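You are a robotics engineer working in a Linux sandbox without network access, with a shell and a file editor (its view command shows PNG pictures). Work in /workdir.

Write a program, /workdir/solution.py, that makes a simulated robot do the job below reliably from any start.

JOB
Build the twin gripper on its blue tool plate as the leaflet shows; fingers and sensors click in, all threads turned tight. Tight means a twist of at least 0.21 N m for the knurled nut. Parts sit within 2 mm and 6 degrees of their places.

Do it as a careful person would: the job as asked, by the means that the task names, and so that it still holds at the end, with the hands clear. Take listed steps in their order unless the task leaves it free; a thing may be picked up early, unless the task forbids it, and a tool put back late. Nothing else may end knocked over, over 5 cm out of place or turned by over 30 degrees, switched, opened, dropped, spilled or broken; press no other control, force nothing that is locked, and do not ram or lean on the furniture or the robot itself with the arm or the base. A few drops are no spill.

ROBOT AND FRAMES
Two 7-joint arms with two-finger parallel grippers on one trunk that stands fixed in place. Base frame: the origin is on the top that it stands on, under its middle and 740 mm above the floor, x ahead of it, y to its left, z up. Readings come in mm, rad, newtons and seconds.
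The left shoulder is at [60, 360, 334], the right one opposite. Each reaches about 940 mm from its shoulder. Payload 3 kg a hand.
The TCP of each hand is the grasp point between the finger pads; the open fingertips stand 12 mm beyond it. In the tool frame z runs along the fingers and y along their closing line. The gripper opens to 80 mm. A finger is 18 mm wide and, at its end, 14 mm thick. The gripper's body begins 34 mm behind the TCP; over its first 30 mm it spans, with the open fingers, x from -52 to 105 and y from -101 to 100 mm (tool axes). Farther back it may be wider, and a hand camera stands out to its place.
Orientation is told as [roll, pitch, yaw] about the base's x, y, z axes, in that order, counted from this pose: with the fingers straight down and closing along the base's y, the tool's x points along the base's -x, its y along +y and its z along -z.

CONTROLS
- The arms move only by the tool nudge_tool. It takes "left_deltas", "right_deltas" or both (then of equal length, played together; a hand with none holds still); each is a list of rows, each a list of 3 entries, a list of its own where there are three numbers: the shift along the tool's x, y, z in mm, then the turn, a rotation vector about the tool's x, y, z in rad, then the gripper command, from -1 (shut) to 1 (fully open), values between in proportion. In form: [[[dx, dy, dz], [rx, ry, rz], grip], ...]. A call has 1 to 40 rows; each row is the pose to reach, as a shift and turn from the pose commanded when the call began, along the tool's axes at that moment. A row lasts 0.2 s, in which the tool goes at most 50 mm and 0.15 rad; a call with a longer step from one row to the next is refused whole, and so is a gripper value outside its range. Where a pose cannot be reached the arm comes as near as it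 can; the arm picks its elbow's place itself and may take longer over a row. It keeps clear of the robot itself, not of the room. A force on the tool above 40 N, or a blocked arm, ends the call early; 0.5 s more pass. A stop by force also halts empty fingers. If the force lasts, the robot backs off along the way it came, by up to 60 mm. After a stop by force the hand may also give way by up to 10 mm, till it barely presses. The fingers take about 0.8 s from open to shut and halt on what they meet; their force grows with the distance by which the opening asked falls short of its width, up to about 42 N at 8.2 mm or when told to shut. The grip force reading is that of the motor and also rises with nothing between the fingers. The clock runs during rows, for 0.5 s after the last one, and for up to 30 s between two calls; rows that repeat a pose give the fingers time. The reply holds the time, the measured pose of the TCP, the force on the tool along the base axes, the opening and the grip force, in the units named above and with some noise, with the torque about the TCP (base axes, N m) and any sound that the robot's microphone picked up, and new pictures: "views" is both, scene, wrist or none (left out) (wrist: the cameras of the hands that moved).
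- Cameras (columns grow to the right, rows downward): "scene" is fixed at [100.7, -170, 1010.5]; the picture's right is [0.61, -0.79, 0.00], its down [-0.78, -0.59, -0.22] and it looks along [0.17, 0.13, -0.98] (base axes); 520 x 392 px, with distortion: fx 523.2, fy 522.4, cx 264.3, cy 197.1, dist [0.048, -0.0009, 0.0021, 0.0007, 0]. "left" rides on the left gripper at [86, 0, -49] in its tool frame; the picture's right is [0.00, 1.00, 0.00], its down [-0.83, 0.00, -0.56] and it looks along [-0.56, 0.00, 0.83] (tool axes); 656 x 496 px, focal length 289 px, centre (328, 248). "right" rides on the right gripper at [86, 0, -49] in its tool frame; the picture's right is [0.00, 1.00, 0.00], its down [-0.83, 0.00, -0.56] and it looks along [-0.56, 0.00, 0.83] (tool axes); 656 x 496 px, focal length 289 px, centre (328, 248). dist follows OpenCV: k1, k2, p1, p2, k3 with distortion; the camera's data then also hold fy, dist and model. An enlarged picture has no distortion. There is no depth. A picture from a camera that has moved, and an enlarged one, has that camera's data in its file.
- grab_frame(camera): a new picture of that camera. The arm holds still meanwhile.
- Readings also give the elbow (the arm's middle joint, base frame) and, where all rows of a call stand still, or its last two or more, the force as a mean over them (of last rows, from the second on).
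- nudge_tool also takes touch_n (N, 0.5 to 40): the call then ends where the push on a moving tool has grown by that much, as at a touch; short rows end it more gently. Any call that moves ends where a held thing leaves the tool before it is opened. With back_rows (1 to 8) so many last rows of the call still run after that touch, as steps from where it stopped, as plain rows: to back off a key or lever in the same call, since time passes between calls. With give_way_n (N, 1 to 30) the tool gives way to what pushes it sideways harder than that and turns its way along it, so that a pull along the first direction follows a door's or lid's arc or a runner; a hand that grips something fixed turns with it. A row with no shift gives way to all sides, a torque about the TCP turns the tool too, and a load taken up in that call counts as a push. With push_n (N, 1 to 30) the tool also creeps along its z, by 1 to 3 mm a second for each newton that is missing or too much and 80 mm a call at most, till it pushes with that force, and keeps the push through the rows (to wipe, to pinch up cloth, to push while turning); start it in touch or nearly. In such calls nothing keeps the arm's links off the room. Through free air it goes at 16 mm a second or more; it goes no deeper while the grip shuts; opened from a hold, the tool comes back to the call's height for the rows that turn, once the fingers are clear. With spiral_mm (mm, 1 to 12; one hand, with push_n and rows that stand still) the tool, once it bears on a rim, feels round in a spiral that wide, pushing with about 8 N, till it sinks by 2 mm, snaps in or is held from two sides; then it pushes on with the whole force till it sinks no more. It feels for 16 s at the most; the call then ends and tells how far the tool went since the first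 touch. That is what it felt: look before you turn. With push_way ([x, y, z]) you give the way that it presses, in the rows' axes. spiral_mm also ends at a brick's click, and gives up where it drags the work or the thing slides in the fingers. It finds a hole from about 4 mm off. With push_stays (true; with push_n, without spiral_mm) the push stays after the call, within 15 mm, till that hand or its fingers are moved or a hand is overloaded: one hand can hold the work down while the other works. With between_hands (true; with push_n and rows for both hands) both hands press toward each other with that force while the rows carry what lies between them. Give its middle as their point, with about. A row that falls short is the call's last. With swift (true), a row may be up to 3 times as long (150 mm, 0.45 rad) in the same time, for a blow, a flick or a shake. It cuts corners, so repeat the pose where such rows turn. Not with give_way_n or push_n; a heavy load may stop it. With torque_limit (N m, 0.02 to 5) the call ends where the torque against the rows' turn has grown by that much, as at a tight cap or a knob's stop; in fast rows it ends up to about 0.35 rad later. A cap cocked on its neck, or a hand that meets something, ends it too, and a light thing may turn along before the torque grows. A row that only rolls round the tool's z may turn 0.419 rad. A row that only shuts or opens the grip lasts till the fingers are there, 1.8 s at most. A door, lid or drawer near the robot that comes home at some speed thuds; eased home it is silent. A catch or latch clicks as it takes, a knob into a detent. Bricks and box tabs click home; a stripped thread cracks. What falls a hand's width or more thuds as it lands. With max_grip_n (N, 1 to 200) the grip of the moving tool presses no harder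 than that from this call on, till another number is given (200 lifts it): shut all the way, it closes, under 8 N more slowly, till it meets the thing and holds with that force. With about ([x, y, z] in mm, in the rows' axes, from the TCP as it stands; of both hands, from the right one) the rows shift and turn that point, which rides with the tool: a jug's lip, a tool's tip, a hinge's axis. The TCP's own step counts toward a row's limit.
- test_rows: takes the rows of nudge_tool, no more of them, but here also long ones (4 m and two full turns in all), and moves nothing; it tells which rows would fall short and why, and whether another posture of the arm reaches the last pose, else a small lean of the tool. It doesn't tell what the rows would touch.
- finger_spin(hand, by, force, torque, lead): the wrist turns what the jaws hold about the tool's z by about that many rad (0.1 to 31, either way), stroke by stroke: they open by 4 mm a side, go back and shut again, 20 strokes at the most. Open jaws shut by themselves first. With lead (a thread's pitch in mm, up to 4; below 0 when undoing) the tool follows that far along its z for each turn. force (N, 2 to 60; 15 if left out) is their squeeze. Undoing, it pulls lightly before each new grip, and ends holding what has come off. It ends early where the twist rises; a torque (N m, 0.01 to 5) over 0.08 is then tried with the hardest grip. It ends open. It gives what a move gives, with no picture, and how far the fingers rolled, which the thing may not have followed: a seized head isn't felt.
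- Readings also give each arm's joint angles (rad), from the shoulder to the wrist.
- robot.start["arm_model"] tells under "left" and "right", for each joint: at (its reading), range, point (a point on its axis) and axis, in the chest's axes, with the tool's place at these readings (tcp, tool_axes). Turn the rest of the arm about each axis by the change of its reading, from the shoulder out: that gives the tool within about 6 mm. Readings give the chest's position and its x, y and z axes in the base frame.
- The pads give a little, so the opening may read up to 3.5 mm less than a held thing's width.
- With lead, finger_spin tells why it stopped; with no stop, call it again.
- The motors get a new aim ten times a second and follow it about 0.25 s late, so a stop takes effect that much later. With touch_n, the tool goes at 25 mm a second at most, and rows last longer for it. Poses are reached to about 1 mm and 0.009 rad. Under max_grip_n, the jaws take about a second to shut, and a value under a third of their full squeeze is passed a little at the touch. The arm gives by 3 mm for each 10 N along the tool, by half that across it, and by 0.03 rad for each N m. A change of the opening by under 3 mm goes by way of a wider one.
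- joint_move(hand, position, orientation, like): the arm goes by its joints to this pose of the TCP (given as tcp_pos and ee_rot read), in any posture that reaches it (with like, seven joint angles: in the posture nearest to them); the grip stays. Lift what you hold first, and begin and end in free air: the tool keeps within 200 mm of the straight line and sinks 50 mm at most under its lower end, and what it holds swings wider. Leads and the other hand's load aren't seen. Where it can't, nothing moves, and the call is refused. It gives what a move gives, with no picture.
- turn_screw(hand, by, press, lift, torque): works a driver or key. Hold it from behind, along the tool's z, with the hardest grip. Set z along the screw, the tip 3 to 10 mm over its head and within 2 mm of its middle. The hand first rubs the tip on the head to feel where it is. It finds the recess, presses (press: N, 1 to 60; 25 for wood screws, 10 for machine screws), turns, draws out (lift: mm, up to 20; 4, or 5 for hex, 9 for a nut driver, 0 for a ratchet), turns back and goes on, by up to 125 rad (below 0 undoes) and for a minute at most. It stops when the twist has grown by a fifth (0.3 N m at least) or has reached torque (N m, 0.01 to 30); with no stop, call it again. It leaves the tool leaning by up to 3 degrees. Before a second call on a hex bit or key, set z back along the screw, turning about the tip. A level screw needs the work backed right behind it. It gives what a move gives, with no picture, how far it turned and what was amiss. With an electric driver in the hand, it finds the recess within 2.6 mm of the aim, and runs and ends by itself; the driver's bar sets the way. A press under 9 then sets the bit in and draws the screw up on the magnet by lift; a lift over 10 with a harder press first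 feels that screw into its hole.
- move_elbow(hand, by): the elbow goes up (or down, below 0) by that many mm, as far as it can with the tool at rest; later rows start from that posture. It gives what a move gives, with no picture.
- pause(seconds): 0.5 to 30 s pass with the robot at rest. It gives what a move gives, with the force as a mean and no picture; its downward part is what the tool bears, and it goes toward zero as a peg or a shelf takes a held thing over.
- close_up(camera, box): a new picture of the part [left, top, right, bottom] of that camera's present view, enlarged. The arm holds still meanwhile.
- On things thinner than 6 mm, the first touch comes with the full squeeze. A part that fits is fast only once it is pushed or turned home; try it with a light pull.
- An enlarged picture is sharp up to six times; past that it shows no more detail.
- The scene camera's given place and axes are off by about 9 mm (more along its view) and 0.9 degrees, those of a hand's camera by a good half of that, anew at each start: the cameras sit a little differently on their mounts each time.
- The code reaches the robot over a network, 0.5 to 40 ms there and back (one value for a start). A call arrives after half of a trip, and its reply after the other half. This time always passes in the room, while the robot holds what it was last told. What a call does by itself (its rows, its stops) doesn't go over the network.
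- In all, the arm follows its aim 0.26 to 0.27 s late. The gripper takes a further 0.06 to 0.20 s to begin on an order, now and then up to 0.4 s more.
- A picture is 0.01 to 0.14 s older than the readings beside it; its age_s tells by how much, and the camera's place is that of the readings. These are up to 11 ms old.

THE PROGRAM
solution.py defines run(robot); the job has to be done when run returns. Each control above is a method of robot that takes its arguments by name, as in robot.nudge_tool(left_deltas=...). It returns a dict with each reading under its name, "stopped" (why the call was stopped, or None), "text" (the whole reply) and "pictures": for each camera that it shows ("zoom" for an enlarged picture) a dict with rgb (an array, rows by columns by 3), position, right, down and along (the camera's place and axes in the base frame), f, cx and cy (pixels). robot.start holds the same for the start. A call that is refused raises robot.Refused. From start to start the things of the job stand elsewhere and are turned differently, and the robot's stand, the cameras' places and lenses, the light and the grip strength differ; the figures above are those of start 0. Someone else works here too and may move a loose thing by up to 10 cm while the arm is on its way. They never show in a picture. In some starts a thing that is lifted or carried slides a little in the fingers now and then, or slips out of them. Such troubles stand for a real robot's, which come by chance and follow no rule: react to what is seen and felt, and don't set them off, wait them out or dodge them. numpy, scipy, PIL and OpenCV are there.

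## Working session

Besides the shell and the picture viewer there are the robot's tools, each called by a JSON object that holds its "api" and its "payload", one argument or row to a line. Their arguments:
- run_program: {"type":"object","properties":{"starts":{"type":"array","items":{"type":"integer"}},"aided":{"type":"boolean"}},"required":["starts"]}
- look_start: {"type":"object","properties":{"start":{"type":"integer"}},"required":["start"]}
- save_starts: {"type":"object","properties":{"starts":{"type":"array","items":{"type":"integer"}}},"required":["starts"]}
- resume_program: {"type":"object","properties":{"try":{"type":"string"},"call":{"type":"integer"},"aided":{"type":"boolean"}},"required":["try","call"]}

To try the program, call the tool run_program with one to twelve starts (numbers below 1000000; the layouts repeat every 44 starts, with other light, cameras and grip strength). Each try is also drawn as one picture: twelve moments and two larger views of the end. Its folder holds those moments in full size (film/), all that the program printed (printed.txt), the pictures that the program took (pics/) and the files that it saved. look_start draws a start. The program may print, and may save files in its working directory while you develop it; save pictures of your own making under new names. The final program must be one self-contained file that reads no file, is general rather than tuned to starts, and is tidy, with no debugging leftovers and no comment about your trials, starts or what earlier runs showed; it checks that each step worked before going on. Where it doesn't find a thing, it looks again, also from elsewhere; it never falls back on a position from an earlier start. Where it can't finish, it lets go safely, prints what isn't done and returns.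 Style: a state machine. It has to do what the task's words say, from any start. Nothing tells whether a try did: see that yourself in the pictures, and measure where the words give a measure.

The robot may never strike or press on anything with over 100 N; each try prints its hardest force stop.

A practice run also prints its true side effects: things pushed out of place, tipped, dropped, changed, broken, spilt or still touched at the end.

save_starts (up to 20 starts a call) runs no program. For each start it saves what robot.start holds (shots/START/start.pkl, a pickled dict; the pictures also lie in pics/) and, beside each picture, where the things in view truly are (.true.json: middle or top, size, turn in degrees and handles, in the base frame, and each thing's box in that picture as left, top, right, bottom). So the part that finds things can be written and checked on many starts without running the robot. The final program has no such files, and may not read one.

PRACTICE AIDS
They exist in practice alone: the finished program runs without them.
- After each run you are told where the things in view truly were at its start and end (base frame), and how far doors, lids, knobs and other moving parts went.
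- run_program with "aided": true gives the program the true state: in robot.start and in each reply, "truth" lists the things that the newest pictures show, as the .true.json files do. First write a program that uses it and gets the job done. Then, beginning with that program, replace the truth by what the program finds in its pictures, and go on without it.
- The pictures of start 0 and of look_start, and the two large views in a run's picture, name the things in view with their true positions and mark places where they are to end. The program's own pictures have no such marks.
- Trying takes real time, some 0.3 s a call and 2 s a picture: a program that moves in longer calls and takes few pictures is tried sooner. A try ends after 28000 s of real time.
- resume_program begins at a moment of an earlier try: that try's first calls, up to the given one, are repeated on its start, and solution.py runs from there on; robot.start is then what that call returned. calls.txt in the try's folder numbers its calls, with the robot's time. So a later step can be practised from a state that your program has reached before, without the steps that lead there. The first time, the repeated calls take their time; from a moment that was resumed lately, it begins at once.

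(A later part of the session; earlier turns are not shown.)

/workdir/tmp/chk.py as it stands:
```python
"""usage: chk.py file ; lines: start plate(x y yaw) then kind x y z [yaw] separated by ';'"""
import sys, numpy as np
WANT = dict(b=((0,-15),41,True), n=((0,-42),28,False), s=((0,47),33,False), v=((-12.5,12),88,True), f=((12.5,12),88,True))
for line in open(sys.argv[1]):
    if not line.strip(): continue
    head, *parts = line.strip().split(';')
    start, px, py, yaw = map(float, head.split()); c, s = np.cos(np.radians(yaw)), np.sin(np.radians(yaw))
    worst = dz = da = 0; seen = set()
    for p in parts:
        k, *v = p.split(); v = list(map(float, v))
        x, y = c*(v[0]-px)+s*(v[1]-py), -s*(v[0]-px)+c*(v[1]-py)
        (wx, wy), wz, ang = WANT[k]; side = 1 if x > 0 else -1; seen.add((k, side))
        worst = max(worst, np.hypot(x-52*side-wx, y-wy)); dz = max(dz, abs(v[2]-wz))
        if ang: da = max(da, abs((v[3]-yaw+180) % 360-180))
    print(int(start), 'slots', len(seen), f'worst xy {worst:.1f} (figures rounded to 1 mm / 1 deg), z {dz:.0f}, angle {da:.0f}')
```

{"api": "run_program", "payload": {
  "starts": [1038,1039,1040,1041,1042,1043]
}}

```text
start 1038: the program ran to its end; ended at 925 s after 456 calls; force stops 0; side effects: none; picture: runs/044_start1038/film.png
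truly, at the start (base frame, mm): tool plate middle [383.0, -84.0, 14.0], turned -154.0 degrees; centring bush middle [191.0, -122.0, 10.0], turned 51.0 degrees; gripper body middle [201.0, 10.0, 29.0], turned -29.0 degrees; centring bush middle [413.0, -228.0, 10.0], turned 173.0 degrees; gripper body middle [204.0, 166.0, 29.0], turned -49.0 degrees; knurled nut middle [300.0, 168.0, 8.0], turned -102.0 degrees; vee finger middle [323.0, -303.0, 27.0], turned -9.0 degrees; flat finger middle [117.0, -97.0, 27.0], turned -111.0 degrees; sleeve sensor middle [133.0, -231.0, 29.0], turned -38.0 degrees; knurled nut middle [404.0, 128.0, 8.0], turned 2.0 degrees; vee finger middle [231.0, -144.0, 27.0], turned -43.0 degrees; flat finger middle [431.0, -403.0, 27.0], turned -3.0 degrees; sleeve sensor middle [239.0, -291.0, 8.0], turned -178.0 degrees; leaflet middle [611.0, -69.0, 133.0], turned -88.0 degrees
truly, at the end (base frame, mm): tool plate middle [388.0, -78.0, 14.0], turned -158.0 degrees; gripper body middle [334.0, -83.0, 41.0], turned -158.0 degrees; gripper body middle [431.0, -45.0, 41.0], turned -158.0 degrees; knurled nut middle [421.0, -20.0, 28.0], turned -150.0 degrees; vee finger middle [355.0, -103.0, 88.0], turned -159.0 degrees; flat finger middle [332.0, -112.0, 88.0], turned -159.0 degrees; sleeve sensor middle [357.0, -141.0, 33.0], turned -167.0 degrees; knurled nut middle [324.0, -58.0, 28.0], turned -70.0 degrees; vee finger middle [452.0, -66.0, 88.0], turned -158.0 degrees; flat finger middle [429.0, -75.0, 88.0], turned -158.0 degrees; sleeve sensor middle [453.0, -103.0, 33.0], turned -6.0 degrees; guide bridge middle [440.0, 630.0, 19.0], turned -90.0 degrees; leaflet middle [623.0, 630.0, 133.0], turned -90.0 degrees; aluminium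 sleeve middle [337.0, 425.0, 39.0], turned 90.0 degrees; copper sleeve middle [293.0, 425.0, 39.0], turned 90.0 degrees; copper sleeve middle [337.0, 385.0, 39.0], turned 90.0 degrees

start 1039: the program ran to its end; ended at 1138 s after 524 calls; force stops 0; side effects: none; picture: runs/044_start1039/film.png
truly, at the start (base frame, mm): tool plate middle [192.0, -75.0, 14.0], turned -1.0 degrees; centring bush middle [273.0, 226.0, 10.0], turned 6.0 degrees; gripper body middle [185.0, 61.0, 29.0], turned 35.0 degrees; centring bush middle [295.0, 122.0, 10.0], turned 59.0 degrees; gripper body middle [338.0, 292.0, 29.0], turned -113.0 degrees; knurled nut middle [326.0, -1.0, 8.0], turned -169.0 degrees; vee finger middle [413.0, -124.0, 27.0], turned 90.0 degrees; flat finger middle [337.0, -178.0, 27.0], turned -119.0 degrees; sleeve sensor middle [422.0, -80.0, 29.0], turned 39.0 degrees; knurled nut middle [352.0, 85.0, 8.0], turned 80.0 degrees; vee finger middle [373.0, -108.0, 27.0], turned 121.0 degrees; flat finger middle [458.0, -119.0, 27.0], turned 157.0 degrees; sleeve sensor middle [131.0, -193.0, 29.0], turned 32.0 degrees; leaflet middle [601.0, -12.0, 133.0], turned -94.0 degrees; copper sleeve middle [337.0, 385.0, 39.0], turned 90.0 degrees
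truly, at the end (base frame, mm): tool plate middle [238.0, -43.0, 14.0], turned -8.0 degrees; gripper body middle [184.0, -49.0, 41.0], turned -9.0 degrees; gripper body middle [287.0, -65.0, 41.0], turned -8.0 degrees; knurled nut middle [283.0, -92.0, 28.0], turned 126.0 degrees; vee finger middle [279.0, -37.0, 88.0], turned -9.0 degrees; flat finger middle [304.0, -41.0, 88.0], turned -7.0 degrees; sleeve sensor middle [296.0, -4.0, 33.0], turned 30.0 degrees; knurled nut middle [180.0, -77.0, 28.0], turned -40.0 degrees; vee finger middle [176.0, -21.0, 88.0], turned -9.0 degrees; flat finger middle [201.0, -25.0, 88.0], turned -9.0 degrees; sleeve sensor middle [193.0, 11.0, 33.0], turned 84.0 degrees; guide bridge middle [440.0, 630.0, 19.0], turned -90.0 degrees; leaflet middle [624.0, 630.0, 133.0], turned -90.0 degrees; aluminium sleeve middle [337.0, 425.0, 39.0], turned 90.0 degrees; copper sleeve middle [293.0, 425.0, 39.0], turned 90.0 degrees; copper sleeve middle [337.0, 385.0, 39.0], turned 90.0 degrees
deliver: the knurled nut is not in the fingers
tighten: the tool plate has moved
tighten: the plate is not where it was

start 1040: the program ran to its end; ended at 766 s after 387 calls; force stops 0; side effects: none; picture: runs/044_start1040/film.png
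truly, at the start (base frame, mm): tool plate middle [325.0, -92.0, 14.0], turned -84.0 degrees; centring bush middle [239.0, 107.0, 10.0], turned -157.0 degrees; gripper body middle [328.0, 186.0, 29.0], turned -84.0 degrees; centring bush middle [158.0, 38.0, 10.0], turned -39.0 degrees; gripper body middle [103.0, -94.0, 29.0], turned -124.0 degrees; knurled nut middle [297.0, 90.0, 8.0], turned -84.0 degrees; vee finger middle [185.0, -64.0, 27.0], turned -75.0 degrees; flat finger middle [420.0, -294.0, 27.0], turned 123.0 degrees; sleeve sensor middle [220.0, -103.0, 29.0], turned 129.0 degrees; knurled nut middle [444.0, -163.0, 8.0], turned -24.0 degrees; vee finger middle [428.0, 47.0, 27.0], turned -174.0 degrees; flat finger middle [398.0, -242.0, 27.0], turned -14.0 degrees; sleeve sensor middle [291.0, -311.0, 29.0], turned 162.0 degrees; leaflet middle [590.0, -86.0, 133.0], turned -89.0 degrees
truly, at the end (base frame, mm): tool plate middle [321.0, -89.0, 14.0], turned -87.0 degrees; gripper body middle [303.0, -38.0, 41.0], turned -87.0 degrees; gripper body middle [308.0, -142.0, 41.0], turned -87.0 degrees; knurled nut middle [276.0, -39.0, 28.0], turned -97.0 degrees; vee finger middle [334.0, -128.0, 88.0], turned -88.0 degrees; flat finger middle [331.0, -49.0, 88.0], turned -87.0 degrees; sleeve sensor middle [370.0, -139.0, 33.0], turned 42.0 degrees; knurled nut middle [281.0, -143.0, 28.0], turned 78.0 degrees; vee finger middle [329.0, -24.0, 88.0], turned -86.0 degrees; flat finger middle [336.0, -153.0, 88.0], turned -88.0 degrees; sleeve sensor middle [365.0, -35.0, 33.0], turned 105.0 degrees; guide bridge middle [440.0, 630.0, 19.0], turned -90.0 degrees; leaflet middle [623.0, 630.0, 133.0], turned -90.0 degrees; aluminium sleeve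 middle [337.0, 425.0, 39.0], turned 90.0 degrees; copper sleeve middle [293.0, 425.0, 39.0], turned 90.0 degrees; copper sleeve middle [337.0, 385.0, 39.0], turned 90.0 degrees

start 1041: the program ran to its end; ended at 964 s after 482 calls; force stops 0; side effects: none; picture: runs/044_start1041/film.png
truly, at the start (base frame, mm): tool plate middle [253.0, -4.0, 14.0], turned -175.0 degrees; centring bush middle [435.0, 111.0, 10.0], turned -100.0 degrees; gripper body middle [155.0, 170.0, 29.0], turned -60.0 degrees; centring bush middle [204.0, -161.0, 10.0], turned -174.0 degrees; gripper body middle [451.0, -90.0, 29.0], turned -7.0 degrees; knurled nut middle [296.0, 134.0, 8.0], turned -38.0 degrees; vee finger middle [377.0, -195.0, 27.0], turned 155.0 degrees; flat finger middle [392.0, -112.0, 27.0], turned 38.0 degrees; sleeve sensor middle [457.0, -205.0, 29.0], turned -124.0 degrees; knurled nut middle [452.0, 27.0, 8.0], turned 138.0 degrees; vee finger middle [328.0, -141.0, 27.0], turned -91.0 degrees; flat finger middle [469.0, -327.0, 27.0], turned -69.0 degrees; sleeve sensor middle [271.0, -147.0, 29.0], turned -102.0 degrees; leaflet middle [624.0, -60.0, 133.0], turned -90.0 degrees; copper sleeve middle [337.0, 385.0, 39.0], turned 90.0 degrees; aluminium sleeve middle [293.0, 385.0, 39.0], turned 90.0 degrees
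truly, at the end (base frame, mm): tool plate middle [246.0, -10.0, 14.0], turned -173.0 degrees; gripper body middle [192.0, 0.0, 41.0], turned -173.0 degrees; gripper body middle [296.0, 11.0, 41.0], turned -174.0 degrees; knurled nut middle [189.0, 26.0, 28.0], turned -159.0 degrees; vee finger middle [312.0, -14.0, 88.0], turned -175.0 degrees; flat finger middle [287.0, -17.0, 88.0], turned -174.0 degrees; sleeve sensor middle [303.0, -51.0, 33.0], turned -57.0 degrees; knurled nut middle [293.0, 38.0, 28.0], turned 11.0 degrees; vee finger middle [208.0, -26.0, 88.0], turned -173.0 degrees; flat finger middle [183.0, -29.0, 88.0], turned -174.0 degrees; sleeve sensor middle [200.0, -62.0, 33.0], turned 130.0 degrees; guide bridge middle [440.0, 630.0, 19.0], turned -90.0 degrees; leaflet middle [623.0, 630.0, 133.0], turned -90.0 degrees; aluminium sleeve middle [337.0, 425.0, 39.0], turned 90.0 degrees; copper sleeve middle [293.0, 425.0, 39.0], turned 90.0 degrees; copper sleeve middle [337.0, 385.0, 39.0], turned 90.0 degrees
deliver: the knurled nut is not in the fingers
deliver: stopped (right hand): the held thing left the tool; the commanded pose is now the measured one

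start 1042: the program ran to its end; ended at 1227 s after 578 calls; force stops 0; side effects: none; picture: runs/044_start1042/film.png
truly, at the start (base frame, mm): tool plate middle [211.0, -41.0, 14.0], turned 123.0 degrees; centring bush middle [281.0, 177.0, 10.0], turned -153.0 degrees; gripper body middle [218.0, 163.0, 29.0], turned -5.0 degrees; centring bush middle [346.0, -14.0, 10.0], turned -170.0 degrees; gripper body middle [403.0, 36.0, 29.0], turned -12.0 degrees; knurled nut middle [376.0, -78.0, 8.0], turned 9.0 degrees; vee finger middle [82.0, -231.0, 27.0], turned 6.0 degrees; flat finger middle [124.0, -225.0, 27.0], turned -139.0 degrees; sleeve sensor middle [156.0, -265.0, 8.0], turned 135.0 degrees; knurled nut middle [398.0, -178.0, 8.0], turned -135.0 degrees; vee finger middle [346.0, -214.0, 27.0], turned -167.0 degrees; flat finger middle [184.0, -361.0, 8.0], turned 88.0 degrees; sleeve sensor middle [381.0, -128.0, 29.0], turned -24.0 degrees; leaflet middle [574.0, -60.0, 133.0], turned -90.0 degrees
truly, at the end (base frame, mm): tool plate middle [205.0, -37.0, 14.0], turned 124.0 degrees; gripper body middle [190.0, 15.0, 41.0], turned 123.0 degrees; gripper body middle [246.0, -72.0, 41.0], turned 124.0 degrees; knurled nut middle [212.0, 30.0, 28.0], turned -104.0 degrees; vee finger middle [174.0, -11.0, 88.0], turned 123.0 degrees; flat finger middle [160.0, 10.0, 88.0], turned 124.0 degrees; sleeve sensor middle [195.0, -106.0, 33.0], turned -27.0 degrees; knurled nut middle [269.0, -57.0, 28.0], turned 65.0 degrees; vee finger middle [231.0, -97.0, 88.0], turned 123.0 degrees; flat finger middle [217.0, -77.0, 88.0], turned 124.0 degrees; sleeve sensor middle [138.0, -20.0, 33.0], turned -51.0 degrees; aluminium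 sleeve middle [287.0, 425.0, 39.0], turned 90.0 degrees; copper sleeve middle [287.0, 385.0, 39.0], turned 90.0 degrees
approach: no free way for the left arm

start 1043: the program ran to its end; ended at 820 s after 421 calls; force stops 0; side effects: none; picture: runs/044_start1043/film.png
truly, at the start (base frame, mm): tool plate middle [240.0, -38.0, 14.0], turned 9.0 degrees; gripper body middle [408.0, -104.0, 29.0], turned -26.0 degrees; gripper body middle [184.0, 116.0, 29.0], turned 95.0 degrees; knurled nut middle [418.0, 86.0, 8.0], turned -84.0 degrees; vee finger middle [396.0, 31.0, 27.0], turned 53.0 degrees; flat finger middle [233.0, -170.0, 27.0], turned 105.0 degrees; sleeve sensor middle [469.0, -197.0, 29.0], turned 32.0 degrees; knurled nut middle [323.0, 202.0, 8.0], turned 152.0 degrees; vee finger middle [479.0, -125.0, 27.0], turned -130.0 degrees; flat finger middle [386.0, -292.0, 27.0], turned 2.0 degrees; sleeve sensor middle [149.0, -209.0, 29.0], turned -179.0 degrees; leaflet middle [624.0, -60.0, 133.0], turned -90.0 degrees; leaflet middle [624.0, 630.0, 133.0], turned -90.0 degrees; guide bridge middle [440.0, 630.0, 19.0], turned -90.0 degrees
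truly, at the end (base frame, mm): tool plate middle [236.0, -33.0, 14.0], turned 5.0 degrees; gripper body middle [289.0, -43.0, 41.0], turned 5.0 degrees; gripper body middle [185.0, -52.0, 41.0], turned 5.0 degrees; knurled nut middle [187.0, -79.0, 28.0], turned -106.0 degrees; vee finger middle [275.0, -18.0, 88.0], turned 4.0 degrees; flat finger middle [195.0, -24.0, 88.0], turned 5.0 degrees; sleeve sensor middle [284.0, 19.0, 33.0], turned -22.0 degrees; knurled nut middle [291.0, -70.0, 28.0], turned 84.0 degrees; vee finger middle [171.0, -26.0, 88.0], turned 5.0 degrees; flat finger middle [299.0, -16.0, 88.0], turned 5.0 degrees; sleeve sensor middle [180.0, 10.0, 33.0], turned -130.0 degrees; guide bridge middle [440.0, 630.0, 19.0], turned -90.0 degrees; leaflet middle [624.0, 630.0, 133.0], turned -90.0 degrees
```

```bash
cd /workdir/tmp; cat > e044.txt <<'EOF'
1038 388 -78 -158;b 334 -83 41 -158;b 431 -45 41 -158;n 421 -20 28;v 355 -103 88 -159;f 332 -112 88 -159;s 357 -141 33;n 324 -58 28;v 452 -66 88 -158;f 429 -75 88 -158;s 453 -103 33
1039 238 -43 -8;b 184 -49 41 -9;b 287 -65 41 -8;n 283 -92 28;v 279 -37 88 -9;f 304 -41 88 -7;s 296 -4 33;n 180 -77 28;v 176 -21 88 -9;f 201 -25 88 -9;s 193 11 33
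1040 321 -89 -87;b 303 -38 41 -87;b 308 -142 41 -87;n 276 -39 28;v 334 -128 88 -88;f 331 -49 88 -87;s 370 -139 33;n 281 -143 28;v 329 -24 88 -86;f 336 -153 88 -88;s 365 -35 33
1041 246 -10 -173;b 192 0 41 -173;b 296 11 41 -174;n 189 26 28;v 312 -14 88 -175;f 287 -17 88 -174;s 303 -51 33;n 293 38 28;v 208 -26 88 -173;f 183 -29 88 -174;s 200 -62 33
1042 205 -37 124;b 190 15 41 123;b 246 -72 41 124;n 212 30 28;v 174 -11 88 123;f 160 10 88 124;s 195 -106 33;n 269 -57 28;v 231 -97 88 123;f 217 -77 88 124;s 138 -20 33
1043 236 -33 5;b 289 -43 41 5;b 185 -52 41 5;n 187 -79 28;v 275 -18 88 4;f 195 -24 88 5;s 284 19 33;n 291 -70 28;v 171 -26 88 5;f 299 -16 88 5;s 180 10 33
EOF
python chk.py e044.txt; cd ..
F=$(ls runs/039_*/printed.txt runs/04[0-4]_*/printed.txt); echo files $(echo $F | wc -w)
for p in "not in the fingers\|left the tool" "did not get\|did not reach" "does not go in" "plate" "no free way" "not done"; do echo "$p: $(cat $F | grep -c "$p") in $(grep -l "$p" $F | wc -l) tries"; done; cat $F | grep -c .
md5sum solution.py runs/039_start1000/solution.py runs/044_start1043/solution.py
```

```text
1038 slots 10 worst xy 1.5 (figures rounded to 1 mm / 1 deg), z 0, angle 1
1039 slots 10 worst xy 1.7 (figures rounded to 1 mm / 1 deg), z 0, angle 1
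1040 slots 10 worst xy 1.1 (figures rounded to 1 mm / 1 deg), z 0, angle 1
1041 slots 10 worst xy 1.6 (figures rounded to 1 mm / 1 deg), z 0, angle 2
1042 slots 10 worst xy 1.7 (figures rounded to 1 mm / 1 deg), z 0, angle 1
1043 slots 10 worst xy 0.9 (figures rounded to 1 mm / 1 deg), z 0, angle 1
files 44
not in the fingers\|left the tool: 44 in 19 tries
did not get\|did not reach: 13 in 11 tries
does not go in: 4 in 3 tries
plate: 2 in 1 tries
no free way: 1 in 1 tries
not done: 0 in 0 tries
64
106ddc64e678bc078570d8bd12689976  solution.py
106ddc64e678bc078570d8bd12689976  runs/039_start1000/solution.py
106ddc64e678bc078570d8bd12689976  runs/044_start1043/solution.py
```

View /workdir/runs/044_start1039/film.png

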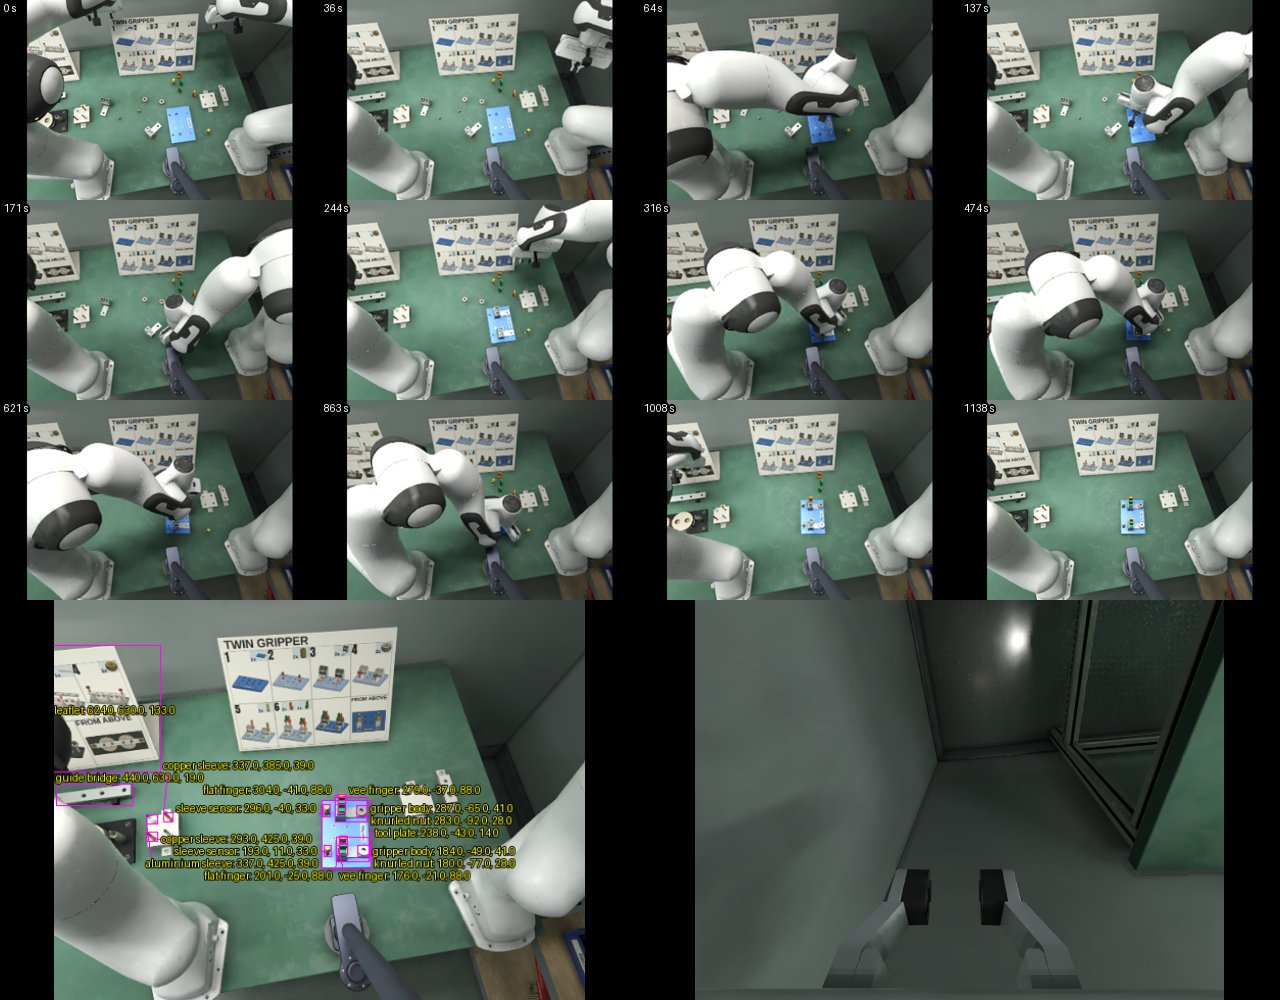

